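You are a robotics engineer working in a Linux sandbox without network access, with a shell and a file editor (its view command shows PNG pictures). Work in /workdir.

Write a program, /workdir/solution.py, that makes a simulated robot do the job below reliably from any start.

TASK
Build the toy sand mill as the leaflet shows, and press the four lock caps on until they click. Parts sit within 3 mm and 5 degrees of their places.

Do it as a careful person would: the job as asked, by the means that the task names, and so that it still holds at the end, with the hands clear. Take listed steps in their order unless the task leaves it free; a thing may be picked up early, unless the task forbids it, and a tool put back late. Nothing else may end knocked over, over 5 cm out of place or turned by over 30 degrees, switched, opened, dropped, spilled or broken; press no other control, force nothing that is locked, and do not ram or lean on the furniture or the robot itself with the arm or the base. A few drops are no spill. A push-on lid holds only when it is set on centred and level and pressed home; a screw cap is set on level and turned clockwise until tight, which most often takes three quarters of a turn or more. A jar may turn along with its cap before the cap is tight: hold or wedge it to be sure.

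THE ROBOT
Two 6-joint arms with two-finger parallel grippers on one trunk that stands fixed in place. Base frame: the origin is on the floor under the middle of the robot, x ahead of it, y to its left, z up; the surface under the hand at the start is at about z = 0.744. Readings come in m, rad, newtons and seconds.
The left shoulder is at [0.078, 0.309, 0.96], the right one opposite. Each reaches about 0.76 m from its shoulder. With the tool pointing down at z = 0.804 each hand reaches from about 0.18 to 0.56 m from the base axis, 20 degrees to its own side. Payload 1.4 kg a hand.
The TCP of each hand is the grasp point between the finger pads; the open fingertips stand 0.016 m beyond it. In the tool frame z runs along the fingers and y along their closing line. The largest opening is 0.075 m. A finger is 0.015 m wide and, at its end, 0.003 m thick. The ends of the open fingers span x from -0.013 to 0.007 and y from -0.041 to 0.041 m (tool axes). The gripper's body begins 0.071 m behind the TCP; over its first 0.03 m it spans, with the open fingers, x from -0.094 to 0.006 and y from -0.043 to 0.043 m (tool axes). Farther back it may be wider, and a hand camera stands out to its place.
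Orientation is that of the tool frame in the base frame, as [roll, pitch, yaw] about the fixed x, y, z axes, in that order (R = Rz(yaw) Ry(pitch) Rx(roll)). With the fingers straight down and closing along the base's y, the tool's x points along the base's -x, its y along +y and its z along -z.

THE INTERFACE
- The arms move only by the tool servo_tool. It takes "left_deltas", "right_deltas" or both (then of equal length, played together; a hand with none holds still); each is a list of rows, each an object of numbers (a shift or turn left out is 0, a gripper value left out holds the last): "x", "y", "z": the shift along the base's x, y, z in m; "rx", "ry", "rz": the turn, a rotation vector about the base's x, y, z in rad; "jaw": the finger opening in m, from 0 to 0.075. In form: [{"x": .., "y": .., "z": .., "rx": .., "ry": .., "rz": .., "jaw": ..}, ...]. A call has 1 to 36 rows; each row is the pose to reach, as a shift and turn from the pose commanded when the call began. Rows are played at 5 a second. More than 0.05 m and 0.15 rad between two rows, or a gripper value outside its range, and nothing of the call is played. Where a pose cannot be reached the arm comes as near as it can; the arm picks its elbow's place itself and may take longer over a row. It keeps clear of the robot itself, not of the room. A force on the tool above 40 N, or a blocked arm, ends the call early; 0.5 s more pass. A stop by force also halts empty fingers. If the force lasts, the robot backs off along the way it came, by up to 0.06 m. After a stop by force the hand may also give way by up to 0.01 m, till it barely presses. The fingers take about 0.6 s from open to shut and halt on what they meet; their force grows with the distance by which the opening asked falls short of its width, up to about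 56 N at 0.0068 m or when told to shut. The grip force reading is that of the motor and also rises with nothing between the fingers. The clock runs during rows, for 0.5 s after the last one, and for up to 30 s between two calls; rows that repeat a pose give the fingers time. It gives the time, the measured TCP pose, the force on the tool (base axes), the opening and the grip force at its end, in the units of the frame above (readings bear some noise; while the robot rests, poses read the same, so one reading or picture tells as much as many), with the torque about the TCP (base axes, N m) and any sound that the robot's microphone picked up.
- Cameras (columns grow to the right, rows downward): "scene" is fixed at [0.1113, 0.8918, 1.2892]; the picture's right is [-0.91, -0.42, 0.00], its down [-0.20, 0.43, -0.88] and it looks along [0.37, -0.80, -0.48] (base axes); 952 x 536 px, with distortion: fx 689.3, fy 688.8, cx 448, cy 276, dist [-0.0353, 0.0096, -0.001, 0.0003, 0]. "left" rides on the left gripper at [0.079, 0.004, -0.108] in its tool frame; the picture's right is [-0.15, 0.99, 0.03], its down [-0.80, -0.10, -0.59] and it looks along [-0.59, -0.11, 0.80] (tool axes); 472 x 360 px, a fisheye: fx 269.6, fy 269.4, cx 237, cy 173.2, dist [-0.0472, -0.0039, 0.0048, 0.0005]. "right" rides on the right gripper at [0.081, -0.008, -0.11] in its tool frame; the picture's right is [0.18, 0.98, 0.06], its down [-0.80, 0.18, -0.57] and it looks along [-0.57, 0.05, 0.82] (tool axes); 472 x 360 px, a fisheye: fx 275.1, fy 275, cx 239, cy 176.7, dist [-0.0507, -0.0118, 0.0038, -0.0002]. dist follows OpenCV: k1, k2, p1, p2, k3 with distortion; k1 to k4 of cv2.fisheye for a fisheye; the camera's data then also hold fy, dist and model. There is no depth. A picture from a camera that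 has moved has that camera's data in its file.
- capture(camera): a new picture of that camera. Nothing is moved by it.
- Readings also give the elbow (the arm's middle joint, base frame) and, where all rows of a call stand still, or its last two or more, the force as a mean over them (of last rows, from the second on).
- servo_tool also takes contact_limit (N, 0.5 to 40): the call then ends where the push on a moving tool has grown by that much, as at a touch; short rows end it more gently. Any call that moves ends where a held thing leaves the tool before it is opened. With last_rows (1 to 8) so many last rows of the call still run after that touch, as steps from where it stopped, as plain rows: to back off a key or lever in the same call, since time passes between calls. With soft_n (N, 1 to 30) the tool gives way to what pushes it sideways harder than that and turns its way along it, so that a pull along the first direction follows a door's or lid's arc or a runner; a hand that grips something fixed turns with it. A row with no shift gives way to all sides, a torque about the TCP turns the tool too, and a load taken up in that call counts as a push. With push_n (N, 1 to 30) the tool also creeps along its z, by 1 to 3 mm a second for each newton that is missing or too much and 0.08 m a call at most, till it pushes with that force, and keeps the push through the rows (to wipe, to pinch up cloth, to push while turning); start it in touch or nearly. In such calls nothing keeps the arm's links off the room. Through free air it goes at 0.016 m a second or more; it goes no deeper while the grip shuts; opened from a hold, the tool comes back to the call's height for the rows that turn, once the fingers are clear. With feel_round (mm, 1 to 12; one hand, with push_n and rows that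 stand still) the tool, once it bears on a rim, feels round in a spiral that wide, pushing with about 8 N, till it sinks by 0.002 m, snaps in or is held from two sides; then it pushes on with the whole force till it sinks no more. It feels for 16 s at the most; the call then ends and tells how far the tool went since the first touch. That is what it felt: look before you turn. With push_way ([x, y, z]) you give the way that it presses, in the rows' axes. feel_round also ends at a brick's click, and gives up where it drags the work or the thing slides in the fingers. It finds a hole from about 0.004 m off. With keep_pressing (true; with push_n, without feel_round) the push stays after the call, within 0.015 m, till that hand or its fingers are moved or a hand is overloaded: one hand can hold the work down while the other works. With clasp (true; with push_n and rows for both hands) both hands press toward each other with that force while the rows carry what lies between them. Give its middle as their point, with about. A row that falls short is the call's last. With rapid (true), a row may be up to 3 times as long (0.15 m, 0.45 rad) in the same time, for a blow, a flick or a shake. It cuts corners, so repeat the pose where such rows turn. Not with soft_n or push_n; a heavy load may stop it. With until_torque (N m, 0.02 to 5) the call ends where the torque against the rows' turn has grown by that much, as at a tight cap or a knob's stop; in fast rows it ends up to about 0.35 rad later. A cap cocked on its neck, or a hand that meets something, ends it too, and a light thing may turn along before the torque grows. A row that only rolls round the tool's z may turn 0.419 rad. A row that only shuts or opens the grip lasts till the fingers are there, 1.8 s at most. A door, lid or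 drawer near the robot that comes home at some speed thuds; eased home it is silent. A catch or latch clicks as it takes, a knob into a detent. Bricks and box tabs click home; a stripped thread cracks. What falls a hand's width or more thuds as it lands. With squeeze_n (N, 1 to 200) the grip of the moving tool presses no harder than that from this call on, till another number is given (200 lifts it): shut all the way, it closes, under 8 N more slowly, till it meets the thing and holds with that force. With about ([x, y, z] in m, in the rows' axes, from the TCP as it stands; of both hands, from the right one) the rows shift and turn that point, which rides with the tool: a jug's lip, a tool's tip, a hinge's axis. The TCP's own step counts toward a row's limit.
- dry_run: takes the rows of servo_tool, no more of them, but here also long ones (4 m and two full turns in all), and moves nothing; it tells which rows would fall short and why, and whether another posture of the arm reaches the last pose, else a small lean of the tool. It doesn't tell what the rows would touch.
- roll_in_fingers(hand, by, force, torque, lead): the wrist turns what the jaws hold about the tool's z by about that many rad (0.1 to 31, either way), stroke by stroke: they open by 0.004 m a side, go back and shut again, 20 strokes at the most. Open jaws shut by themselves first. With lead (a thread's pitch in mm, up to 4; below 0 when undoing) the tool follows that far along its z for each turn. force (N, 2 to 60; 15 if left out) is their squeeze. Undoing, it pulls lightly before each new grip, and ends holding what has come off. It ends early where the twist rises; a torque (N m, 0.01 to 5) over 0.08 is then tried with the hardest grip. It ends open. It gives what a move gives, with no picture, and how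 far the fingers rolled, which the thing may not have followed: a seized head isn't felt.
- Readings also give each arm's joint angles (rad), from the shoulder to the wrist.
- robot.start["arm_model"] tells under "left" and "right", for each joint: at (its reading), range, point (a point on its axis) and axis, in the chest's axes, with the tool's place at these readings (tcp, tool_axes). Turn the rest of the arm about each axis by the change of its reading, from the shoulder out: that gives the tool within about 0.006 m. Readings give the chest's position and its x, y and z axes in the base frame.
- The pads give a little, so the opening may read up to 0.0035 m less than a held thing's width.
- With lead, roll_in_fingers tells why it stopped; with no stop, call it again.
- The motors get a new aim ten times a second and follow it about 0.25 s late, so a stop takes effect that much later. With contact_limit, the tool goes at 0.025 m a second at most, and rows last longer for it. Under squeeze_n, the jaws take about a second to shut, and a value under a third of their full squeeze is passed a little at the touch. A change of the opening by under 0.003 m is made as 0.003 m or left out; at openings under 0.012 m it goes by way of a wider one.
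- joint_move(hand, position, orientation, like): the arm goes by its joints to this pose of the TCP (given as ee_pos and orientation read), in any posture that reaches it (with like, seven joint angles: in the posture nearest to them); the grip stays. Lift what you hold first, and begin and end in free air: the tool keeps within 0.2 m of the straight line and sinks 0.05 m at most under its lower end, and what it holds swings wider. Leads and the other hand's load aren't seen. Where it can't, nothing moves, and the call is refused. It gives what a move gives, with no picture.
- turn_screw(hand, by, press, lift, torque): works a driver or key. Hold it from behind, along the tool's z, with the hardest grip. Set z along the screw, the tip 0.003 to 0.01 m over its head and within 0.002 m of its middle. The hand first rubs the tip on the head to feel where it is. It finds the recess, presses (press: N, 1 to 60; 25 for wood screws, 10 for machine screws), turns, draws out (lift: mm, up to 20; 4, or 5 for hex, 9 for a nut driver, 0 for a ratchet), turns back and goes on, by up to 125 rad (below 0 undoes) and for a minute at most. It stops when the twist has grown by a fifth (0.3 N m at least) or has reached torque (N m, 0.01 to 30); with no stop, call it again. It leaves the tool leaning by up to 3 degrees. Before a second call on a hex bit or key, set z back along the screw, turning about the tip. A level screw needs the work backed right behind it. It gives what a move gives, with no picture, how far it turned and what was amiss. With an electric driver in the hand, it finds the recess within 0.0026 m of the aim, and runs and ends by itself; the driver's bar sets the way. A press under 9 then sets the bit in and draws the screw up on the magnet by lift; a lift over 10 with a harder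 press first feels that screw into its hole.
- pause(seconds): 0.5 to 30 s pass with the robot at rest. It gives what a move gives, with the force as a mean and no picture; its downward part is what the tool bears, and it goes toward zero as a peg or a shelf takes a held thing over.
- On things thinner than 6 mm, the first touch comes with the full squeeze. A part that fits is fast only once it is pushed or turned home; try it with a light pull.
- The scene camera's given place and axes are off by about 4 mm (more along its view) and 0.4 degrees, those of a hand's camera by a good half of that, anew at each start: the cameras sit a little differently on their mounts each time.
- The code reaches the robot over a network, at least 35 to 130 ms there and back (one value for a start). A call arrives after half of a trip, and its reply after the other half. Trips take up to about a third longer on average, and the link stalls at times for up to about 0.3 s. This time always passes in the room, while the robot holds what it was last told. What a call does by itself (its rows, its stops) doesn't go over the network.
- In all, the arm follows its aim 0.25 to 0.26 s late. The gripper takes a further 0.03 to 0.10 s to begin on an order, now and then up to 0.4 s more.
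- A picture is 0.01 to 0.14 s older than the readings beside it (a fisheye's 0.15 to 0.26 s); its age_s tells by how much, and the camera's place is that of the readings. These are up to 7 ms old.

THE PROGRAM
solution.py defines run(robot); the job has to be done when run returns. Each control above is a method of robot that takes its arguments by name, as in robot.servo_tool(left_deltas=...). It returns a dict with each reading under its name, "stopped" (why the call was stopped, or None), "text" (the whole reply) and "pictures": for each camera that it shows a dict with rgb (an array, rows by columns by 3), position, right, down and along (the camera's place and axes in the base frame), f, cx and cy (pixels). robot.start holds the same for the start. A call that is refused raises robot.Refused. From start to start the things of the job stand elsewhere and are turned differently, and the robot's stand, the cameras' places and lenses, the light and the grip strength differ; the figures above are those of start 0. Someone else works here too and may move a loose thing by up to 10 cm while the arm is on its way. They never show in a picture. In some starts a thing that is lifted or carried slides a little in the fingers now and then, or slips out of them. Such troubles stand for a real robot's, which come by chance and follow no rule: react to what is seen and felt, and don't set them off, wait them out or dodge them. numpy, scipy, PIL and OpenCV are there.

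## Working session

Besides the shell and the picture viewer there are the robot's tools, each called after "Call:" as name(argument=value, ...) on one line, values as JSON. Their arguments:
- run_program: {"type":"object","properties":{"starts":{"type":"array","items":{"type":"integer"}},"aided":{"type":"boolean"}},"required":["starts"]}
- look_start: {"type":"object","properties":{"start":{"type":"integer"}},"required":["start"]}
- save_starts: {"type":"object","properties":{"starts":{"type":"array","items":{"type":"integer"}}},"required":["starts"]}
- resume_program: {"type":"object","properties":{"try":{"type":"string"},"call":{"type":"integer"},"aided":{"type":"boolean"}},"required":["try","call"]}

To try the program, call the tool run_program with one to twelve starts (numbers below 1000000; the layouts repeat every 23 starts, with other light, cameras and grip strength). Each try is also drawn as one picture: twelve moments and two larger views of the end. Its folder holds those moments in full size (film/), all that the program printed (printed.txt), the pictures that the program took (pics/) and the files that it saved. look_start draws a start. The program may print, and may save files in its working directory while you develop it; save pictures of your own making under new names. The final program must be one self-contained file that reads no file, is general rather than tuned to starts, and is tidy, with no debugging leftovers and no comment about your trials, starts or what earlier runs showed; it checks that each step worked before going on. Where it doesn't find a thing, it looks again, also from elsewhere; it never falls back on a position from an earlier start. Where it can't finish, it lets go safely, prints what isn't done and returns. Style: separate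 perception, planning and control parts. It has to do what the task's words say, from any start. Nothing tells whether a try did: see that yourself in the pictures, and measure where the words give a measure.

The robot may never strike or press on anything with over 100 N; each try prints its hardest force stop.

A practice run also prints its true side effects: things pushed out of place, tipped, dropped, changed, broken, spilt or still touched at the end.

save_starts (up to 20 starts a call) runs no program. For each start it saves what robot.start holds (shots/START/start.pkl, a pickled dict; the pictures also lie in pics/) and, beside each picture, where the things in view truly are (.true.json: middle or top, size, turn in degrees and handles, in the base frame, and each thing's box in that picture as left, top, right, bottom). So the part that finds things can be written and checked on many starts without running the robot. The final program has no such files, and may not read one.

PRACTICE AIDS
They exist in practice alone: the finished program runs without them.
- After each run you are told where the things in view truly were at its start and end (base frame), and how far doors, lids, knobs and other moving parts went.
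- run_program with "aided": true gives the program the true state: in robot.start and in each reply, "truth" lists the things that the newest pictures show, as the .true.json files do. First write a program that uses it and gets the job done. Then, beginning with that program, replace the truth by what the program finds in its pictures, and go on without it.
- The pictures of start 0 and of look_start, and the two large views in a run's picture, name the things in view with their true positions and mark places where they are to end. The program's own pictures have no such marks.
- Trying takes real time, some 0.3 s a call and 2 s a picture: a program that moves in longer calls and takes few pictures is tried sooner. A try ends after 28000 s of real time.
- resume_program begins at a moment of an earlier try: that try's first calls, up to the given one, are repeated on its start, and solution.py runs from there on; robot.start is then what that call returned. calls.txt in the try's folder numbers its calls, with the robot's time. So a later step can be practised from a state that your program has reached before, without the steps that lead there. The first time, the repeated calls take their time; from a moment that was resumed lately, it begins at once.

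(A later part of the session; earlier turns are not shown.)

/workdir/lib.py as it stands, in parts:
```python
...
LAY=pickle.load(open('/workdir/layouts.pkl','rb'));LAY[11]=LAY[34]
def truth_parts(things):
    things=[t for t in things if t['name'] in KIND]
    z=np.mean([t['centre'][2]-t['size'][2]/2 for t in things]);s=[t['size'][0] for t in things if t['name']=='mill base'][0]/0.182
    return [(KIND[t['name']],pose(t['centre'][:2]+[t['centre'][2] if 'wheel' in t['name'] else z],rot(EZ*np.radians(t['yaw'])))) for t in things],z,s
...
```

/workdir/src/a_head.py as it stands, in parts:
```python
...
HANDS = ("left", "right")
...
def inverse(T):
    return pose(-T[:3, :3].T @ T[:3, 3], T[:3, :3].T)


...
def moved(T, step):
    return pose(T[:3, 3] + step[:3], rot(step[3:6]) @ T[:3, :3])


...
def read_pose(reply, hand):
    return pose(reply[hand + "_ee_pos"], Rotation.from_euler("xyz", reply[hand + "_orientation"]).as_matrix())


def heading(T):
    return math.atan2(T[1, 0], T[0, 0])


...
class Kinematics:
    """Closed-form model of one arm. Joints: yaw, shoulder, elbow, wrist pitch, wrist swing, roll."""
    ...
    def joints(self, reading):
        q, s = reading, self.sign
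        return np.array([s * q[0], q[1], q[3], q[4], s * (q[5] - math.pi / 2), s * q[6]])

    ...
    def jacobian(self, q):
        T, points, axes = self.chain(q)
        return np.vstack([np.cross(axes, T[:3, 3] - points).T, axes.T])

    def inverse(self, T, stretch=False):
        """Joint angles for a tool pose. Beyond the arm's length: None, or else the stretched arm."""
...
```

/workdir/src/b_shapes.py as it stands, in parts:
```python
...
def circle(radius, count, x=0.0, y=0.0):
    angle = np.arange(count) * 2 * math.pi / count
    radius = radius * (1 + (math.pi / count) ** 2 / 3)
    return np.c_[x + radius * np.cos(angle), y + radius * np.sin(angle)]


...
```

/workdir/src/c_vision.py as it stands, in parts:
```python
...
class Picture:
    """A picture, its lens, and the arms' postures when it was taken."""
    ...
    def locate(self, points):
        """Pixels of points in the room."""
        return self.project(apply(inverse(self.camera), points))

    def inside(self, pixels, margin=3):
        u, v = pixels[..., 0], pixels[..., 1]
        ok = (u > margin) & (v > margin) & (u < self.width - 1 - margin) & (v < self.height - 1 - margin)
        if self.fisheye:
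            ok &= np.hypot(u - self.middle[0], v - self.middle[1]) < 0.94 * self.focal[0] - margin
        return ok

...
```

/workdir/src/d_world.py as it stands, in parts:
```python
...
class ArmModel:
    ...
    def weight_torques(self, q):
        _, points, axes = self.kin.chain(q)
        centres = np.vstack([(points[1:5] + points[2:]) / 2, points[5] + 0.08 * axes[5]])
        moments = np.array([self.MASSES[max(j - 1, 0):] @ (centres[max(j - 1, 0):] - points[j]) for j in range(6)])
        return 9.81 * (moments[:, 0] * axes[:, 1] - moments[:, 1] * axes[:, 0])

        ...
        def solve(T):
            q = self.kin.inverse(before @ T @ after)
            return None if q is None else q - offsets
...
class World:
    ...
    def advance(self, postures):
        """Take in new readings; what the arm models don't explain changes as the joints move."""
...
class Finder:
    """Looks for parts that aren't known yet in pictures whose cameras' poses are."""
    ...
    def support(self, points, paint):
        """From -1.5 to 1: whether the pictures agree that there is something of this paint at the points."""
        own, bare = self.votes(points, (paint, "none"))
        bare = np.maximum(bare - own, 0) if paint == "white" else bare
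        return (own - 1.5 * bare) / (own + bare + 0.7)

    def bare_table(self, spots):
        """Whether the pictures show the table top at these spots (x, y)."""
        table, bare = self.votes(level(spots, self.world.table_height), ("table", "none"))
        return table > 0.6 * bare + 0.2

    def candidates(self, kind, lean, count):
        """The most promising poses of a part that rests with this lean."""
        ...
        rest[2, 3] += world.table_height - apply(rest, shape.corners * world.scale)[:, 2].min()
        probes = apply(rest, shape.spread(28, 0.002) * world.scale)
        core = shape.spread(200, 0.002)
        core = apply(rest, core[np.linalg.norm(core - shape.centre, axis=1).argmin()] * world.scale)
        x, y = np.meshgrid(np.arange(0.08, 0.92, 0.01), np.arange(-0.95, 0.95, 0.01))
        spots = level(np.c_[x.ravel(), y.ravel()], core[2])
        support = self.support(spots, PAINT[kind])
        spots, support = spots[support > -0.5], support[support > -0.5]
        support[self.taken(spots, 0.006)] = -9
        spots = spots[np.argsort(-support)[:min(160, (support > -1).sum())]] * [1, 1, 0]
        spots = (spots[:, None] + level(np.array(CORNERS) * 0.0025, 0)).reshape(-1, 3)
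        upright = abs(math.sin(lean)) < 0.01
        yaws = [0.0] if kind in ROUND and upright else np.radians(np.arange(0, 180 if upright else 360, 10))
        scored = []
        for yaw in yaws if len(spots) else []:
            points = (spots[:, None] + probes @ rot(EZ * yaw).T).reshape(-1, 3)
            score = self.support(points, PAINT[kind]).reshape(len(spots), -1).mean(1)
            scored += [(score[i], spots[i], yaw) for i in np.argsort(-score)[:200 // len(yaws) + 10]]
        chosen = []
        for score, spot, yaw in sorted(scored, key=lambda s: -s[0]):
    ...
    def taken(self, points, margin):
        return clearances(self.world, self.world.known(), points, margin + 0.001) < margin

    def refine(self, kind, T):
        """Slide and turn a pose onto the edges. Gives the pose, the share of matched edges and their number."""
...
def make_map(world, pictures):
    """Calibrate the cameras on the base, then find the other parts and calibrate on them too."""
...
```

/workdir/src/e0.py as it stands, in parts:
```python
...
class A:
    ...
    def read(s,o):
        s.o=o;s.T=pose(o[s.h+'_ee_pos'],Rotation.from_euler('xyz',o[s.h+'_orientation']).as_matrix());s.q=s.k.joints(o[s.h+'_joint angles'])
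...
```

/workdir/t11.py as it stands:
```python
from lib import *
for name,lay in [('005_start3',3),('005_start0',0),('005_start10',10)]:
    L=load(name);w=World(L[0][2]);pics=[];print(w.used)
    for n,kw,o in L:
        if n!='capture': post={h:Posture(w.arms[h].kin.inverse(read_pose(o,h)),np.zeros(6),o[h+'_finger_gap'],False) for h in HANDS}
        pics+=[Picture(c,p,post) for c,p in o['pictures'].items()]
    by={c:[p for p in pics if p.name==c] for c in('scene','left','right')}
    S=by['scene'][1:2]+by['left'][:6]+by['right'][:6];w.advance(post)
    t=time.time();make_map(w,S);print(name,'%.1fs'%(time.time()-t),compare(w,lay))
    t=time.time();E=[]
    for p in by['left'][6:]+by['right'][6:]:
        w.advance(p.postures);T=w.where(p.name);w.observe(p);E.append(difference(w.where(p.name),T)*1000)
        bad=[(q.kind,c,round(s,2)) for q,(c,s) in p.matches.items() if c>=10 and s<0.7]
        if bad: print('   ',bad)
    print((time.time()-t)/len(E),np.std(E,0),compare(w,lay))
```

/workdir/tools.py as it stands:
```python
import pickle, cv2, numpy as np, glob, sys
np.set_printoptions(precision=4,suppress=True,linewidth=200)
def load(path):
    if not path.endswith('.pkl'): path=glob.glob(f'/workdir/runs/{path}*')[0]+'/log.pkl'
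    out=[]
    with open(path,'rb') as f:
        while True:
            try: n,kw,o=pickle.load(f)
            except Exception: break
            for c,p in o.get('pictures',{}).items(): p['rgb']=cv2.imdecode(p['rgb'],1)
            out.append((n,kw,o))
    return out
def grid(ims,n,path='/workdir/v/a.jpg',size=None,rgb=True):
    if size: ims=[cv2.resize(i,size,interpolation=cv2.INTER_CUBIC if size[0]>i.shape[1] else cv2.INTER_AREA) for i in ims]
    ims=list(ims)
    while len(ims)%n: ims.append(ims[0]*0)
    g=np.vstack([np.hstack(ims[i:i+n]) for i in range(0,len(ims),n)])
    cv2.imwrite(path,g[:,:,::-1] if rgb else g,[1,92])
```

View /workdir/start0/pics/000_scene.png

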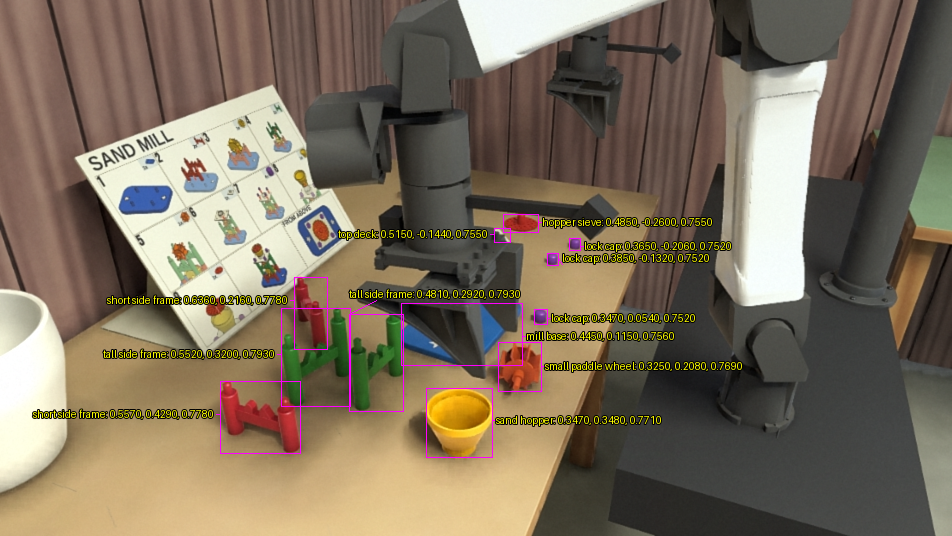

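```bash
cd /workdir && cat src/e1.py src/e2.py; python3 -c "
from lib import *
for t in LAY[0]: print(t)
"; ls runs/005_start3 runs/005_start3/film | head -40; cat runs/005_start3/calls.txt | head
```

```text
np.set_printoptions(precision=4,suppress=True,linewidth=200)
class A:
    def __init__(s,robot,h):
        s.r=robot;s.h=h;s.k=Kinematics(h,robot.start);s.read(robot.start);s.cmd=s.T.copy()
    def read(s,o):
        s.o=o;s.T=pose(o[s.h+'_ee_pos'],Rotation.from_euler('xyz',o[s.h+'_orientation']).as_matrix());s.q=s.k.joints(o[s.h+'_joint angles'])
    def go(s,T,hold=1,step=0.03,jaw=None,**kw):
        d=difference(T,s.cmd);n=max(1,int(np.ceil(max(np.linalg.norm(d[:3])/step,np.linalg.norm(d[3:])/0.12))))
        rows=[dict(zip(('x','y','z','rx','ry','rz'),map(float,d*min(1,(i+1)/n)))) for i in range(n+hold)]
        if jaw is not None:
            for r in rows:r['jaw']=jaw
        o=s.r.servo_tool(**{s.h+'_deltas':rows},**kw);s.read(o);s.cmd=T
        qc=s.k.inverse(T)
        print(s.h,T[:3,3],'err',difference(s.T,T)*1000,'dq',None if qc is None else ((s.q-qc)*1000).round(0),o[s.h+'_force'],o['stopped'],list(o['pictures']),round(o['wall'],2))
        return o
DOWN=np.array([[-1,0,0],[0,1,0],[0,0,-1.]])
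def tool(p,yaw,tilt): return pose(p,rot(EZ*yaw)@rot(-EY*tilt)@DOWN)
def run(robot):
    print(os.getcwd(),os.cpu_count())
    robot=Logged(robot)
    L=A(robot,'left');R=A(robot,'right')
    o=L.go(L.cmd,3);print(o['text'],o.keys())
    R.go(R.cmd,3)
    L.go(tool([0.40,0.25,0.95],-0.3,0.3))
    o=robot.capture(camera='left');print(o['text'],o.keys(),o['wall'])
    for ax in range(3):
        for sg in(1,-1):
            for i in range(6): L.go(shifted(L.cmd,np.eye(3)[ax]*0.002*sg),0)
    L.go(L.cmd,10)
    o=robot.dry_run(left_deltas=[dict(x=0.1),dict(x=0.5)]);print(o)
    o=robot.pause(seconds=0.5);print(o['text'],o['wall'])
    L.go(tool([0.43,0.13,0.86],-0.4,0.4));robot.capture(camera='left');o=robot.capture(camera='scene');print(o['wall'])
    L.go(tool([0.43,0.13,0.81],-0.4,0.2));robot.capture(camera='left')
    L.go(tool([0.45,0.2,0.95],-0.4,0.6))
    L.go(tool([0.55,0.05,1.0],-0.4,0.8));robot.capture(camera='left')
    R.go(tool([0.5,-0.16,0.83],0.3,0.3));robot.capture(camera='right')
    R.go(R.cmd,5,jaw=0.02);robot.capture(camera='right')
    R.go(R.cmd,5,jaw=0.0);robot.capture(camera='right')
def run(robot):
    robot=Logged(robot)
    arms={h:A(robot,h) for h in HANDS}
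    rng=np.random.default_rng(int(robot.start['left_ee_pos'][0]*1e4))
    th=[t for t in robot.start['truth'] if t['name']!='leaflet']
    park=lambda h:tool([0.25,0.5*(1 if h=='left' else -1),0.98],0.8*(1 if h=='left' else -1),0.1)
    for h in HANDS: arms[h].go(park(h))
    robot.capture(camera='scene')
    for h in HANDS:
        a=arms[h];n=0
        while n<36:
            t=th[rng.integers(len(th))] if rng.random()<0.6 else [t for t in th if t['name']=='mill base'][0]
            c=np.array(t['centre']);d=c-a.k.origin;az=np.arctan2(d[1],d[0])
            R=rot(EZ*az)@rot(-EY*rng.uniform(-0.2,0.6))@rot(EX*rng.uniform(-.3,.3))@rot(EZ*rng.uniform(-1.7,1.7))@DOWN
            v=R@unit([-0.4,0,0.9])
            if v[2]>-0.5: continue
            z=rng.uniform(0.87,1.0)
            cam=c+v*((z+0.1-c[2])/v[2]);T=pose(cam-R@[0.08,0,-0.108],R)
            if T[2,3]<0.87 or T[0,3]>0.58 or T[0,3]<0.25: continue
            dd=difference(T,a.cmd)
            if min(a.k.slack(a.k.inverse(moved(a.cmd,dd*f))) for f in np.linspace(0,1,10))<0.08 or np.linalg.norm(dd[3:])>2.6: continue
            a.go(T,3,jaw=float(rng.choice([0.075,0.075,0.05,0.03,0.012])));robot.capture(camera=h);n+=1
            if n%6==0: robot.capture(camera='scene')
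            if n%9==0:
                for k in range(3):
                    a.go(shifted(a.cmd,rng.normal(size=3)*[.012,.012,.006]),2);robot.capture(camera=h)
        a.go(tool([0.35,0.3*(1 if h=='left' else -1),0.98],0,0.1));a.go(park(h))
{'name': 'mill base', 'centre': [0.445, 0.115, 0.756], 'size': [0.182, 0.126, 0.025], 'yaw': 86.0, 'tilt': 0, 'foot_top_z': [0.744, 0.769], 'box': [396, 154, 477, 233]}
{'name': 'short side frame', 'centre': [0.636, 0.216, 0.778], 'size': [0.096, 0.019, 0.069], 'yaw': -39.0, 'tilt': 0, 'foot_top_z': [0.744, 0.813], 'box': [401, 247, 450, 296]}
{'name': 'short side frame', 'centre': [0.557, 0.429, 0.778], 'size': [0.096, 0.019, 0.069], 'yaw': -177.0, 'tilt': 0, 'foot_top_z': [0.744, 0.813], 'box': [473, 237, 502, 272]}
{'name': 'big paddle wheel', 'centre': [0.702, -0.279, 0.778], 'size': [0.068, 0.09, 0.068], 'yaw': 176.0, 'tilt': 0, 'foot_top_z': [0.744, 0.812], 'box': [180, 250, 227, 278]}
{'name': 'tall side frame', 'centre': [0.481, 0.292, 0.793], 'size': [0.096, 0.019, 0.098], 'yaw': -94.0, 'tilt': 0, 'foot_top_z': [0.744, 0.842], 'box': [459, 206, 504, 264]}
{'name': 'tall side frame', 'centre': [0.552, 0.32, 0.793], 'size': [0.096, 0.019, 0.098], 'yaw': -105.0, 'tilt': 0, 'foot_top_z': [0.744, 0.842], 'box': [448, 226, 491, 286]}
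{'name': 'small paddle wheel', 'centre': [0.325, 0.208, 0.769], 'size': [0.051, 0.09, 0.051], 'yaw': 13.0, 'tilt': 0, 'foot_top_z': [0.744, 0.795], 'box': [485, 142, 511, 174]}
{'name': 'top deck', 'centre': [0.515, -0.144, 0.755], 'size': [0.103, 0.096, 0.021], 'yaw': -50.0, 'tilt': 0, 'foot_top_z': [0.744, 0.765], 'box': [261, 165, 344, 232]}
{'name': 'sand hopper', 'centre': [0.347, 0.348, 0.771], 'size': [0.073, 0.073, 0.054], 'yaw': 26.0, 'tilt': 0, 'foot_top_z': [0.744, 0.798], 'box': [507, 168, 527, 205]}
{'name': 'hopper sieve', 'centre': [0.485, -0.26, 0.755], 'size': [0.065, 0.065, 0.023], 'yaw': -42.0, 'tilt': 0, 'foot_top_z': [0.744, 0.767], 'box': [212, 152, 257, 189]}
{'name': 'lock cap', 'centre': [0.365, -0.206, 0.752], 'size': [0.018, 0.018, 0.016], 'yaw': 38.0, 'tilt': 0, 'foot_top_z': [0.744, 0.76], 'box': [286, 95, 302, 112]}
{'name': 'lock cap', 'centre': [0.385, -0.132, 0.752], 'size': [0.018, 0.018, 0.016], 'yaw': -153.0, 'tilt': 0, 'foot_top_z': [0.744, 0.76], 'box': [335, 123, 351, 139]}
{'name': 'lock cap', 'centre': [0.603, -0.322, 0.752], 'size': [0.018, 0.018, 0.016], 'yaw': 87.0, 'tilt': 0, 'foot_top_z': [0.744, 0.76], 'box': [181, 215, 194, 227]}
{'name': 'lock cap', 'centre': [0.347, 0.054, 0.752], 'size': [0.018, 0.018, 0.016], 'yaw': 90.0, 'tilt': 0, 'foot_top_z': [0.744, 0.76], 'box': [441, 134, 453, 149]}
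runs/005_start3:
calls.txt
film
film.png
log.pkl
pics
printed.txt
solution.py

runs/005_start3/film:
00_0s.png
01_22s.png
02_44s.png
03_73s.png
04_90s.png
05_110s.png
06_127s.png
07_152s.png
08_186s.png
09_226s.png
10_267s.png
11_307s.png
1 2.2 s servo_tool
2 4.9 s servo_tool
3 5.0 s capture
4 9.2 s servo_tool
5 9.2 s capture
6 12.0 s servo_tool
7 12.0 s capture
8 14.8 s servo_tool
9 14.8 s capture
10 17.4 s servo_tool
```

```bash
cd /workdir && cat > t12.py <<'E'
from lib import *
name,lay='005_start0',0
L=load(name);w=World(L[0][2]);pics=[]
for n,kw,o in L:
    if n!='capture': post={h:Posture(w.arms[h].kin.inverse(read_pose(o,h)),np.zeros(6),o[h+'_finger_gap'],False) for h in HANDS}
    pics+=[Picture(c,p,post) for c,p in o['pictures'].items()]
by={c:[p for p in pics if p.name==c] for c in('scene','left','right')}
S=by['scene'][1:2]+by['left'][:6]+by['right'][:6];w.advance(post)
make_map(w,S)
f=Finder(w,S)
parts,z,s=truth_parts(LAY[lay]);D=[t for k,t in parts if k=='deck'][0];print(D[:3,3],heading(D))
for T in f.candidates('deck',0,5):
    T2,sh,m=f.refine('deck',T);print(T[:3,3],heading(T),T2[:3,3],heading(T2),sh,m)
ims=[]
for p,m in zip(S,f.likes):
    if p.inside(p.locate(D[None,:3,3]))[0]:
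        print(p.name,p.table)
        ims+=[cv2.resize(p.rgb,(472,360)),cv2.resize(np.dstack([m['white'],m['none'],m['table']]),(472,360))]
grid(ims[:12],4)
E
python3 t12.py
```

```text
[ 0.515  -0.144   0.7439] -0.8726646259971648
[0.8825 0.1825 0.7477] 1.2217304763960306 [0.8825 0.1825 0.7477] 1.2217304763960306 0.2563564645483139 47.32104989443903
[0.8825 0.1825 0.7477] 2.792526803190927 [0.8825 0.1825 0.7477] 2.792526803190927 0.25390534281661975 46.36021984946089
[0.8675 0.1775 0.7477] 0.6981317007977318 [0.864  0.182  0.7477] 0.740235468642602 0.26034725264867875 46.99652120536048
[0.8675 0.1775 0.7477] 2.2689280275926285 [0.8675 0.1775 0.7477] 2.2689280275926285 0.31813135193706904 50.94164802065284
[0.8825 0.1775 0.7477] 2.2689280275926285 [0.8825 0.1775 0.7477] 2.2689280275926285 0.335067426582831 53.904500770343304
[0.8825 0.1775 0.7477] -2.4434609527920617 [0.8811 0.1778 0.7477] -2.477504017846533 0.18423102083609014 30.212078509056255
[0.8675 0.1875 0.7477] 2.792526803190927 [0.8675 0.1875 0.7477] 2.792526803190927 0.2945130864180234 54.33459431366071
[0.8675 0.1875 0.7477] -1.9198621771937623 [0.8675 0.1875 0.7477] -1.9198621771937623 0.31621765725562523 57.203655348883736
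[0.8475 0.2025 0.7477] 1.0471975511965976 [0.8475 0.2025 0.7477] 1.0471975511965976 0.3312022847853304 55.72277967135111
[0.8475 0.2025 0.7477] 2.617993877991494 [0.8475 0.2025 0.7477] 2.617993877991494 0.3301012079619749 55.74590590265063
scene [0.2686 0.2097]
left [0.1596 0.1032]
left [0.1621 0.1052]
left [0.168 0.111]
left [0.163  0.1048]
left [0.1654 0.1106]
right [0.2806 0.1604]
right [0.2797 0.16  ]
right [0.2812 0.1624]
right [0.2865 0.1654]
right [0.2765 0.1566]
right [0.2822 0.1621]
```

View /workdir/v/a.jpg

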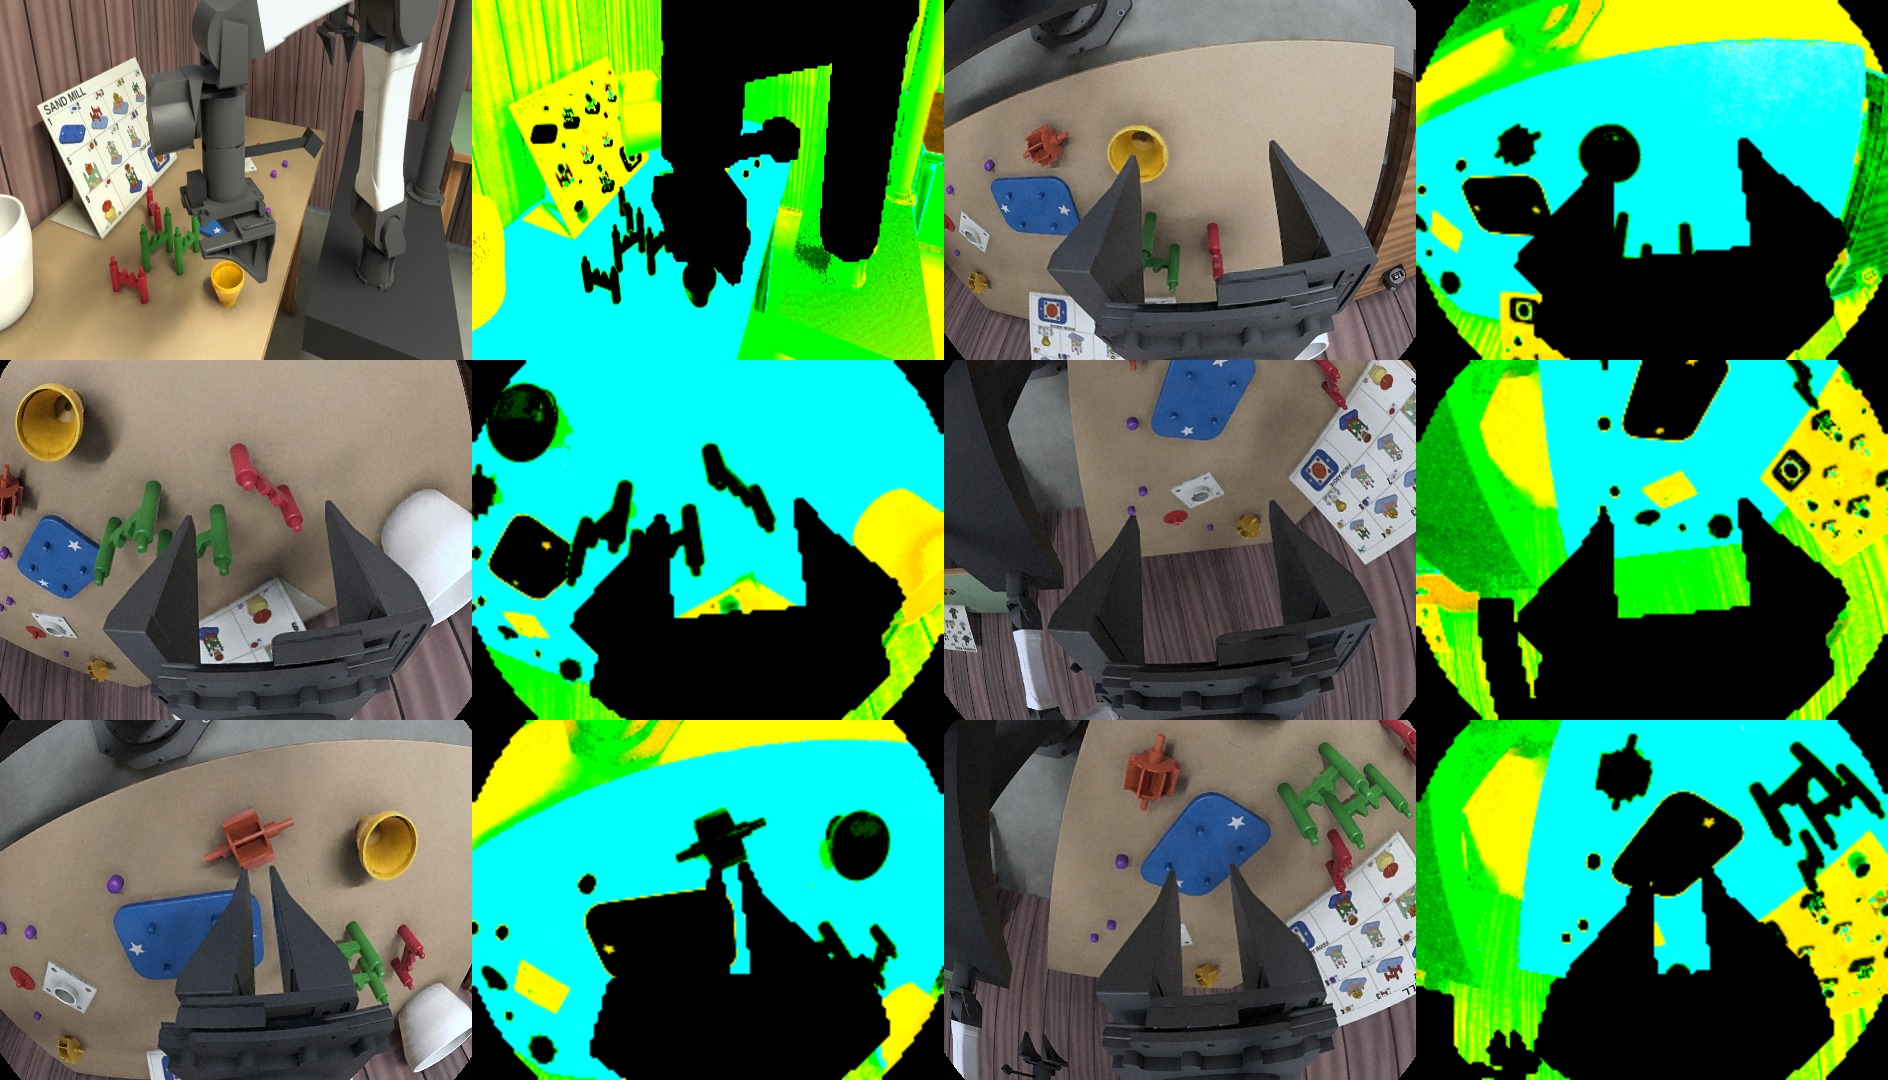

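```bash
cd /workdir && python3 - <<'E'
s=open('src/d_world.py').read()
s=s.replace("""        support[self.taken(spots, 0.006)] = -9
""","""        support[self.taken(spots, 0.006)] = -9
        around = spots[:, None, :2] + circle(shape.radius + 0.012, 12)
        support += np.minimum(self.bare_table(around.reshape(-1, 2)).reshape(-1, 12).mean(1) - 0.65, 0) * 2.5
""")
open('src/d_world.py','w').write(s)
E
python3 t12.py | head -12; python3 t11.py
```

```text
[ 0.515  -0.144   0.7439] -0.8726646259971648
[0.8125 0.5975 0.7477] 0.8726646259971648 [0.7904 0.5849 0.7477] 0.7529181866048814 0.36562085840923597 42.23190650870492
[0.8125 0.5975 0.7477] 2.443460952792061 [0.7946 0.5827 0.7477] 2.3232443113292693 0.34145072189654857 38.811921758733554
[0.8125 0.5975 0.7477] 0.3490658503988659 [0.7921 0.5934 0.7477] 0.28357715603429046 0.3655800609786946 50.57059311452612
[0.8125 0.5975 0.7477] 1.9198621771937625 [0.7901 0.5911 0.7477] 1.7840633082340933 0.3793165464578714 51.19804416762458
[0.8125 0.6025 0.7477] 1.3962634015954636 [0.7947 0.5883 0.7477] 1.2635289168346375 0.3699234193593244 43.71816677871079
[0.8125 0.6025 0.7477] 2.9670597283903604 [0.7974 0.5826 0.7477] 2.8132341415282287 0.4061006816083503 48.22107841740477
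[0.8025 0.5875 0.7477] 1.0471975511965976 [0.791  0.5801 0.7477] 0.9845342693358275 0.38739795134178734 44.34972801622771
[0.8025 0.5875 0.7477] 2.617993877991494 [0.7907 0.5767 0.7477] 2.521815765551419 0.4136709885448692 51.91644311262192
[0.8125 0.5825 0.7477] 0.0 [0.7973 0.5805 0.7477] 0.05303285606143737 0.4368591030562066 51.81827354337393
[0.8125 0.5825 0.7477] 1.5707963267948966 [0.7928 0.5865 0.7477] 1.6456025110916621 0.3574733626176449 45.25052445411118
scene [0.2686 0.2097]
208
005_start3 6.9s missing [] dz 4.0 ds -0.0044 gauge 9.7mm 1.0019 worst 0.7 mm (tall) yaw 0.5
    [('small', 26, np.float64(0.64))]
    [('small', 12, np.float64(0.58))]
    [('sieve', 55, np.float64(0.29))]
    [('small', 12, np.float64(0.67))]
    [('big', 108, np.float64(0.68))]
    [('tall', 52, np.float64(0.59)), ('sieve', 51, np.float64(0.51))]
    [('tall', 37, np.float64(0.61)), ('cap', 17, np.float64(0.63)), ('cap', 16, np.float64(0.66))]
    [('tall', 26, np.float64(0.43))]
    [('tall', 33, np.float64(0.67))]
    [('tall', 32, np.float64(0.65))]
    [('tall', 29, np.float64(0.64))]
0.0524527111718821 [0.5185 0.7568 0.3793 2.0419 1.9093 2.786 ] missing [] dz 5.1 ds -0.0050 gauge 9.8mm 1.0033 worst 0.8 mm (tall) yaw 0.5
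208
005_start0 7.5s missing ['deck'] dz 3.9 ds 0.0012 gauge 3.4mm 0.9982 worst 0.7 mm (big) yaw 0.4
    [('tall', 15, np.float64(0.02))]
    [('small', 74, np.float64(0.61))]
    [('small', 90, np.float64(0.63))]
    [('small', 61, np.float64(0.62))]
0.04912984371185303 [0.6615 0.8158 0.6065 1.92   2.1304 2.9747] missing ['deck'] dz 4.7 ds -0.0010 gauge 3.0mm 1.0003 worst 0.9 mm (hopper) yaw 0.8
208
005_start10 5.2s missing [] dz 3.2 ds 0.0010 gauge 4.7mm 1.0030 worst 0.8 mm (small) yaw 0.4
    [('big', 10, np.float64(0.6))]
    [('deck', 42, np.float64(0.7))]
    [('big', 16, np.float64(0.62))]
    [('big', 49, np.float64(0.64))]
0.05678885982882592 [0.4111 0.6868 0.4899 1.3404 1.6499 2.7714] missing [] dz 3.6 ds -0.0004 gauge 4.6mm 1.0043 worst 0.9 mm (cap) yaw 0.3
```

```bash
cd /workdir && cat > t13.py <<'E'
from lib import *
for name in ['005_start0','005_start3','004_start0']:
    L=load(name);st=L[0][2]
    K={h:Kinematics(h,st) for h in HANDS};cmd={h:read_pose(st,h) for h in HANDS}
    D={h:[] for h in HANDS}
    for n,kw,o in L:
        if n!='servo_tool': continue
        for h in HANDS:
            if h+'_deltas' in kw:
                r=kw[h+'_deltas'][-1];cmd[h]=moved(cmd[h],np.array([r.get(k,0) for k in('x','y','z','rx','ry','rz')]))
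                q=K[h].inverse(read_pose(o,h));qc=K[h].inverse(cmd[h])
                if qc is None: continue
                tau=K[h].jacobian(q).T@np.r_[o[h+'_force'],o[h+'_moment']]
                D[h].append(np.r_[q-qc,tau])
    for h in HANDS:
        d=np.array(D[h])
        if len(d)<10: continue
        print(name,h,len(d))
        for j in range(6):
            c=np.polyfit(d[:,j],d[:,6+j],1);print('  j',j,'k %.1f off %.3f resid %.3f tau sd %.3f  -> mrad %.1f'%(c[0],c[1],np.std(np.polyval(c,d[:,j])-d[:,6+j]),d[:,6+j].std(),1000*np.std(np.polyval(c,d[:,j])-d[:,6+j])/abs(c[0])))
print([o['text'] for n,kw,o in L if n=='servo_tool'][3])
print([o for n,kw,o in L if n=='dry_run'])
print([o['text'] for n,kw,o in L if n=='pause'])
print([k for k in [o for n,kw,o in L if n=='servo_tool'][3]])
E
python3 t13.py
```

```text
005_start0 left 51
  j 0 k 11.0 off 0.049 resid 0.204 tau sd 0.212  -> mrad 18.6
  j 1 k -17.3 off 0.105 resid 0.369 tau sd 0.498  -> mrad 21.3
  j 2 k 57.1 off -0.113 resid 0.391 tau sd 1.110  -> mrad 6.8
  j 3 k -22.5 off 0.073 resid 0.738 tau sd 0.771  -> mrad 32.7
  j 4 k 0.4 off -0.010 resid 0.097 tau sd 0.097  -> mrad 224.1
  j 5 k 2.4 off -0.010 resid 0.110 tau sd 0.116  -> mrad 46.0
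005_start0 right 13
  j 0 k -17.4 off 0.076 resid 0.185 tau sd 0.213  -> mrad 10.6
  j 1 k -15.6 off 0.272 resid 0.356 tau sd 0.452  -> mrad 22.9
  j 2 k 49.8 off 0.145 resid 0.575 tau sd 0.940  -> mrad 11.5
  j 3 k 5.4 off 0.679 resid 0.738 tau sd 0.743  -> mrad 135.4
  j 4 k 2.1 off 0.002 resid 0.058 tau sd 0.065  -> mrad 27.8
  j 5 k 4.0 off 0.018 resid 0.129 tau sd 0.139  -> mrad 32.3
005_start3 left 51
  j 0 k 22.5 off -0.082 resid 0.215 tau sd 0.262  -> mrad 9.5
  j 1 k -17.4 off 0.174 resid 0.326 tau sd 0.456  -> mrad 18.8
  j 2 k 55.6 off 0.088 resid 0.453 tau sd 1.088  -> mrad 8.1
  j 3 k -26.8 off 0.030 resid 0.693 tau sd 0.770  -> mrad 25.8
  j 4 k -0.8 off 0.010 resid 0.100 tau sd 0.100  -> mrad 125.3
  j 5 k 3.3 off 0.017 resid 0.117 tau sd 0.128  -> mrad 35.1
005_start3 right 51
  j 0 k 23.4 off -0.086 resid 0.258 tau sd 0.302  -> mrad 11.0
  j 1 k -19.3 off 0.134 resid 0.282 tau sd 0.460  -> mrad 14.6
  j 2 k 47.8 off -0.048 resid 0.489 tau sd 1.056  -> mrad 10.2
  j 3 k -27.5 off 0.258 resid 0.669 tau sd 0.787  -> mrad 24.3
  j 4 k -1.3 off 0.004 resid 0.101 tau sd 0.103  -> mrad 80.6
  j 5 k 3.0 off 0.010 resid 0.118 tau sd 0.124  -> mrad 39.0
004_start0 left 43
  j 0 k 7.8 off 0.109 resid 0.201 tau sd 0.205  -> mrad 25.7
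  j 1 k -11.0 off 0.162 resid 0.299 tau sd 0.354  -> mrad 27.2
  j 2 k 52.2 off -0.260 resid 0.364 tau sd 0.928  -> mrad 7.0
  j 3 k -31.2 off -0.045 resid 0.599 tau sd 0.657  -> mrad 19.2
  j 4 k -1.8 off -0.087 resid 0.099 tau sd 0.099  -> mrad 55.3
  j 5 k 3.0 off 0.031 resid 0.032 tau sd 0.041  -> mrad 10.8
time: 5.9
left_ee_pos: [0.3924, 0.2532, 0.9482]
left_orientation: [3.137, 0.283, 2.833]
left_force: [-3.7, 0.1, -1.4]
left_moment: [0.02, 0.02, -0.03]
left_finger_gap: 0.075
left_grip_force: 0.1
left_joint angles: [0.14, 0.154, 0.0, 1.775, 0.934, 1.529, -0.162]
left_elbow: [0.12, 0.2921, 1.2209]
right_ee_pos: [0.3427, -0.2633, 0.958]
right_orientation: [-3.124, 0.0, -3.136]
right_force: [-0.6, 0.2, 0.5]
right_moment: [0.01, 0.0, 0.03]
right_finger_gap: 0.075
right_grip_force: 0.0
right_joint angles: [0.12, 0.22, 0.0, 1.669, 1.255, 1.588, 0.117]
right_elbow: [0.1369, -0.2909, 1.218]
left joints allow a turn about the tool's z of: [1.92, -2.269]
chest position: [-0.0002, -0.0001, 0.96]
chest axes: [[1.0, 0.0, 0.0], [0.0, 1.0, 0.0], [0.0, 0.0, 1.0]]
[{'stopped': None, 'text': 'left hand would fall short: row 2 (row 2: joint 4 at its end (1 is at the shoulder); short by 0.333 m and 0.0 rad; no clear posture reaches the last pose from here)', 'left hand would fall short': 'row 2 (row 2: joint 4 at its end (1 is at the shoulder); short by 0.333 m and 0.0 rad; no clear posture reaches the last pose from here)', 'truth': [{'name': 'mill base', 'centre': [0.445, 0.115, 0.756], 'size': [0.182, 0.126, 0.025], 'yaw': 86.0, 'tilt': 0, 'foot_top_z': [0.744, 0.769]}, {'name': 'short side frame', 'centre': [0.636, 0.216, 0.778], 'size': [0.096, 0.019, 0.069], 'yaw': -39.0, 'tilt': 0, 'foot_top_z': [0.744, 0.813]}, {'name': 'short side frame', 'centre': [0.557, 0.429, 0.778], 'size':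 [0.096, 0.019, 0.069], 'yaw': -177.0, 'tilt': 0, 'foot_top_z': [0.744, 0.813]}, {'name': 'big paddle wheel', 'centre': [0.702, -0.279, 0.778], 'size': [0.068, 0.09, 0.068], 'yaw': 176.0, 'tilt': 0, 'foot_top_z': [0.744, 0.812]}, {'name': 'tall side frame', 'centre': [0.481, 0.292, 0.793], 'size': [0.096, 0.019, 0.098], 'yaw': -94.0, 'tilt': 0, 'foot_top_z': [0.744, 0.842]}, {'name': 'tall side frame', 'centre': [0.552, 0.32, 0.793], 'size': [0.096, 0.019, 0.098], 'yaw': -105.0, 'tilt': 0, 'foot_top_z': [0.744, 0.842]}, {'name': 'small paddle wheel', 'centre': [0.325, 0.208, 0.769], 'size': [0.051, 0.09, 0.051], 'yaw': 13.0, 'tilt': 0, 'foot_top_z': [0.744, 0.795]}, {'name': 'top deck', 'centre': [0.515, -0.144, 0.755], 'size': [0.103, 0.096, 0.021], 'yaw': -50.0, 'tilt': 0, 'foot_top_z': [0.744, 0.765]}, {'name': 'sand hopper', 'centre': [0.347, 0.348, 0.771], 'size': [0.073, 0.073, 0.054], 'yaw': 26.0, 'tilt': 0, 'foot_top_z': [0.744, 0.798]}, {'name': 'hopper sieve', 'centre': [0.485, -0.26, 0.755], 'size': [0.065, 0.065, 0.023], 'yaw': -42.0, 'tilt': 0, 'foot_top_z': [0.744, 0.767]}, {'name': 'lock cap', 'centre': [0.365, -0.206, 0.752], 'size': [0.018, 0.018, 0.016], 'yaw': 38.0, 'tilt': 0, 'foot_top_z': [0.744, 0.76]}, {'name': 'lock cap', 'centre': [0.385, -0.132, 0.752], 'size': [0.018, 0.018, 0.016], 'yaw': -153.0, 'tilt': 0, 'foot_top_z': [0.744, 0.76]}, {'name': 'lock cap', 'centre': [0.603, -0.322, 0.752], 'size': [0.018, 0.018, 0.016], 'yaw': 87.0, 'tilt': 0, 'foot_top_z': [0.744, 0.76]}, {'name': 'lock cap', 'centre': [0.347, 0.054, 0.752], 'size': [0.018, 0.018, 0.016], 'yaw': 90.0, 'tilt': 0, 'foot_top_z': [0.744, 0.76]}], 'pictures': {}, 'wall': 0.09168100357055664}]
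['time: 36.2\nleft_ee_pos: [0.4017, 0.2534, 0.9485]\nleft_orientation: [3.135, 0.286, 2.834]\nleft_force: [3.0, 0.4, 0.9]\nleft_mean force: [3.05, -0.04, 1.17]\nleft_moment: [0.03, 0.03, -0.06]\nleft_finger_gap: 0.075\nleft_grip_force: 0.1\nleft_joint angles: [0.136, 0.187, 0.0, 1.737, 0.935, 1.529, -0.164]\nleft_elbow: [0.1281, 0.2913, 1.219]\nright_ee_pos: [0.3427, -0.2633, 0.958]\nright_orientation: [-3.124, 0.0, -3.136]\nright_force: [-0.3, 0.2, 0.1]\nright_mean force: [0.2, 0.18, 0.18]\nright_moment: [0.0, 0.02, -0.01]\nright_finger_gap: 0.075\nright_grip_force: 0.0\nright_joint angles: [0.12, 0.22, 0.0, 1.669, 1.255, 1.588, 0.117]\nright_elbow: [0.1369, -0.2909, 1.218]\nchest position: [-0.0002, -0.0001, 0.96]\nchest axes: [[1.0, 0.0, 0.0], [0.0, 1.0, 0.0], [0.0, 0.0, 1.0]]']
['stopped', 'text', 'time', 'left_ee_pos', 'left_orientation', 'left_force', 'left_moment', 'left_finger_gap', 'left_grip_force', 'left_joint angles', 'left_elbow', 'right_ee_pos', 'right_orientation', 'right_force', 'right_moment', 'right_finger_gap', 'right_grip_force', 'right_joint angles', 'right_elbow', "left joints allow a turn about the tool's z of", 'chest position', 'chest axes', 'truth', 'pictures', 'wall']
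```

```bash
cd /workdir && cat > t13.py <<'E'
from lib import *
for name in ['005_start0','005_start3','005_start10']:
    L=load(name);st=L[0][2];w=World(st)
    K={h:Kinematics(h,st) for h in HANDS};cmd={h:read_pose(st,h) for h in HANDS}
    D={h:[] for h in HANDS}
    for n,kw,o in L:
        if n!='servo_tool': continue
        for h in HANDS:
            if h+'_deltas' in kw:
                rows=[K[h].inverse(moved(cmd[h],np.array([r.get(k,0) for k in('x','y','z','rx','ry','rz')]))) for r in [{}]+kw[h+'_deltas']]
                r=kw[h+'_deltas'][-1];cmd[h]=moved(cmd[h],np.array([r.get(k,0) for k in('x','y','z','rx','ry','rz')]))
                q=K[h].inverse(read_pose(o,h));qc=K[h].inverse(cmd[h])
                if any(r is None for r in rows): continue
                d=np.diff(rows,axis=0);d=d[np.abs(d).max(1)>1e-6]
                run=np.array([max(np.cumsum(d[::-1,j])*np.sign(d[-1,j]))*np.sign(d[-1,j]) for j in range(6)])
                D[h].append((q,q-qc,np.r_[o[h+'_force'],o[h+'_moment']],run,d[-1],K[h].joints(o[h+'_joint angles'])-q))
    for h in HANDS:
        if len(D[h])<20: continue
        print(name,h,'joint reading - ik',np.std([d[5] for d in D[h]],0)*1000)
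        for lam in (0,0.003):
            A=[];b=[]
            for q,dq,F,*_ in D[h]:
                J=K[h].jacobian(q)[:3];A.append(np.linalg.solve(J@J.T+lam*np.eye(3),J)*dq);b.append(F[:3])
            A=np.vstack(A);b=np.concatenate(b);c=np.linalg.lstsq(A,b,rcond=None)[0];print('  K',lam,c,np.std(A@c-b),b.std())
        for j in range(6):
            X=[];y=[]
            for q,dq,F,run,v,_ in D[h]:
                if abs(run[j])>0.07:
                    t=w.arms[h].weight_torques(q)[j];s=np.sign(run[j]);X.append([1,t,s,s*abs(t),v[j]*10]);y.append(-dq[j]*1000)
            X=np.array(X);y=np.array(y);c=np.linalg.solve(X.T@X+np.diag([.01,.01,.01,.01,.01]),X.T@y);c2=np.linalg.lstsq(X[:,[0,2]],y,rcond=None)[0]
            print('  j',j,len(y),c.round(1),'res %.1f'%np.std(X@c-y),'| simple',c2.round(1),'%.1f'%np.std(X[:,[0,2]]@c2-y),'tau',X[:,1].min().round(1),X[:,1].max().round(1))
E
python3 t13.py
```

```text
005_start0 left joint reading - ik [0.8907 0.9119 1.3324 1.0467 0.8084 0.9345]
  K 0 [18.0133 10.8712 91.6063  9.4236 -0.839   1.9896] 0.9356176259873173 2.0507966775590964
  K 0.003 [18.5002 11.551  93.8795  9.7231 -0.9044  2.9105] 0.9323538934144187 2.0507966775590964
  j 0 35 [ 0.5  0.   5.7  0.  -3.1] res 2.3 | simple [0.2 4.4] 2.4 tau 0.0 0.0
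  j 1 33 [ 5.2 -1.1  9.3  1.7 -3.5] res 3.7 | simple [-0.1 18.2] 6.6 tau 1.1 12.5
  j 2 36 [-18.6   2.6  23.3  -0.5  -4.1] res 5.6 | simple [-4.  17.6] 6.0 tau 4.6 5.9
  j 3 25 [ 2.6 -4.  10.4  5.  -2.7] res 3.7 | simple [ 1.2 11.5] 3.9 tau -0.2 0.8
  j 4 30 [ 0.1  2.2 12.   7.7  2.6] res 2.5 | simple [ 0.1 13.3] 2.6 tau -0.2 0.2
  j 5 37 [-0.2 -0.  16.9 -0.  -0.6] res 2.6 | simple [-0.3 16.3] 2.6 tau -0.0 0.0
005_start3 left joint reading - ik [0.7021 1.0231 1.0848 1.2058 0.7756 0.9061]
  K 0 [ 22.3002  12.1883  92.1155   9.2569 -10.0782  -7.5636] 1.0978209075333047 2.042043665026075
  K 0.003 [ 23.1187  13.0303  93.9667   8.8651 -10.3638  -7.2547] 1.0963649735092753 2.042043665026075
  j 0 36 [-0.8  0.   6.6  0.  -3. ] res 3.2 | simple [-0.9  5.3] 3.3 tau 0.0 0.0
  j 1 35 [-3.2 -0.1  5.1  2.2 -3.7] res 3.9 | simple [-0.5 18. ] 5.9 tau 1.2 11.6
  j 2 34 [  6.8  -1.3 -26.7   8.2   0.1] res 6.4 | simple [ 0.5 17.5] 6.6 tau 4.9 5.8
  j 3 29 [-1.2  0.1  7.7 10.3  2.9] res 5.4 | simple [-2.4 13.2] 5.8 tau -0.4 0.7
  j 4 28 [ 0.5 -9.4 12.3  7.7  1. ] res 2.2 | simple [ 0.2 13.8] 2.6 tau -0.2 0.2
  j 5 40 [ 0.  -0.  14.6 -0.   0.8] res 3.2 | simple [ 0.1 15.3] 3.2 tau -0.0 0.0
005_start3 right joint reading - ik [0.7894 1.0587 1.3994 1.0814 0.8917 0.8756]
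  K 0 [ 21.4577  10.3536  77.0502  -5.1711 -11.7788 -33.4181] 1.1144724509193646 2.1329728645862165
  K 0.003 [ 22.4484  10.9431  78.7672  -6.2833 -12.0647 -34.7709] 1.1104429361943695 2.1329728645862165
  j 0 35 [-0.1  0.   7.9  0.  -7. ] res 4.4 | simple [0.5 4.6] 5.0 tau 0.0 0.0
  j 1 34 [-1.3 -0.1  2.1  2.2  2.3] res 5.8 | simple [ 0.6 20.6] 8.2 tau 1.8 12.4
  j 2 38 [-33.9   5.4  36.9  -4.2   5.8] res 9.2 | simple [-6.4 18.4] 10.1 tau 4.5 5.9
  j 3 35 [ 0.6 -0.1  9.5  7.3  6.5] res 4.6 | simple [ 1.2 15. ] 5.5 tau -0.3 0.8
  j 4 28 [  1.  -10.5  13.    8.1   1.2] res 2.7 | simple [ 0.9 14.7] 3.0 tau -0.2 0.2
  j 5 40 [ 0.7 -0.   9.7 -0.   2.4] res 4.1 | simple [ 0.6 12. ] 4.2 tau -0.0 0.0
005_start10 left joint reading - ik [0.76   1.0572 1.4448 1.0963 0.8642 1.0363]
  K 0 [ 10.7362  17.8446  90.3735   6.6238  -9.0788 -30.0172] 1.3850603742081284 2.2807294850830035
  K 0.003 [ 11.1915  18.5407  92.8258   6.451   -9.0422 -30.9123] 1.3828570786609806 2.2807294850830035
  j 0 21 [ 0.3  0.   4.4  0.  -2.1] res 3.0 | simple [0.4 3.4] 3.0 tau 0.0 0.0
  j 1 23 [ 6.3 -0.9 -6.7  3.2  0.8] res 6.1 | simple [ 0.4 21.5] 8.2 tau 5.9 12.2
  j 2 24 [-44.7   8.   28.1  -3.4   8.7] res 10.6 | simple [-3.7 16. ] 11.7 tau 4.7 5.7
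  j 3 20 [ 3.5 -0.4 17.9  5.3 -4.9] res 7.4 | simple [ 1.8 17.1] 7.6 tau -0.3 0.8
  j 4 19 [  0.9 -12.6  11.1  25.4  -1.5] res 2.1 | simple [ 1.1 13.8] 3.2 tau -0.2 0.2
  j 5 27 [-1.  -0.  13.4  0.   1.7] res 2.7 | simple [-1.  14.9] 2.8 tau -0.0 0.0
```

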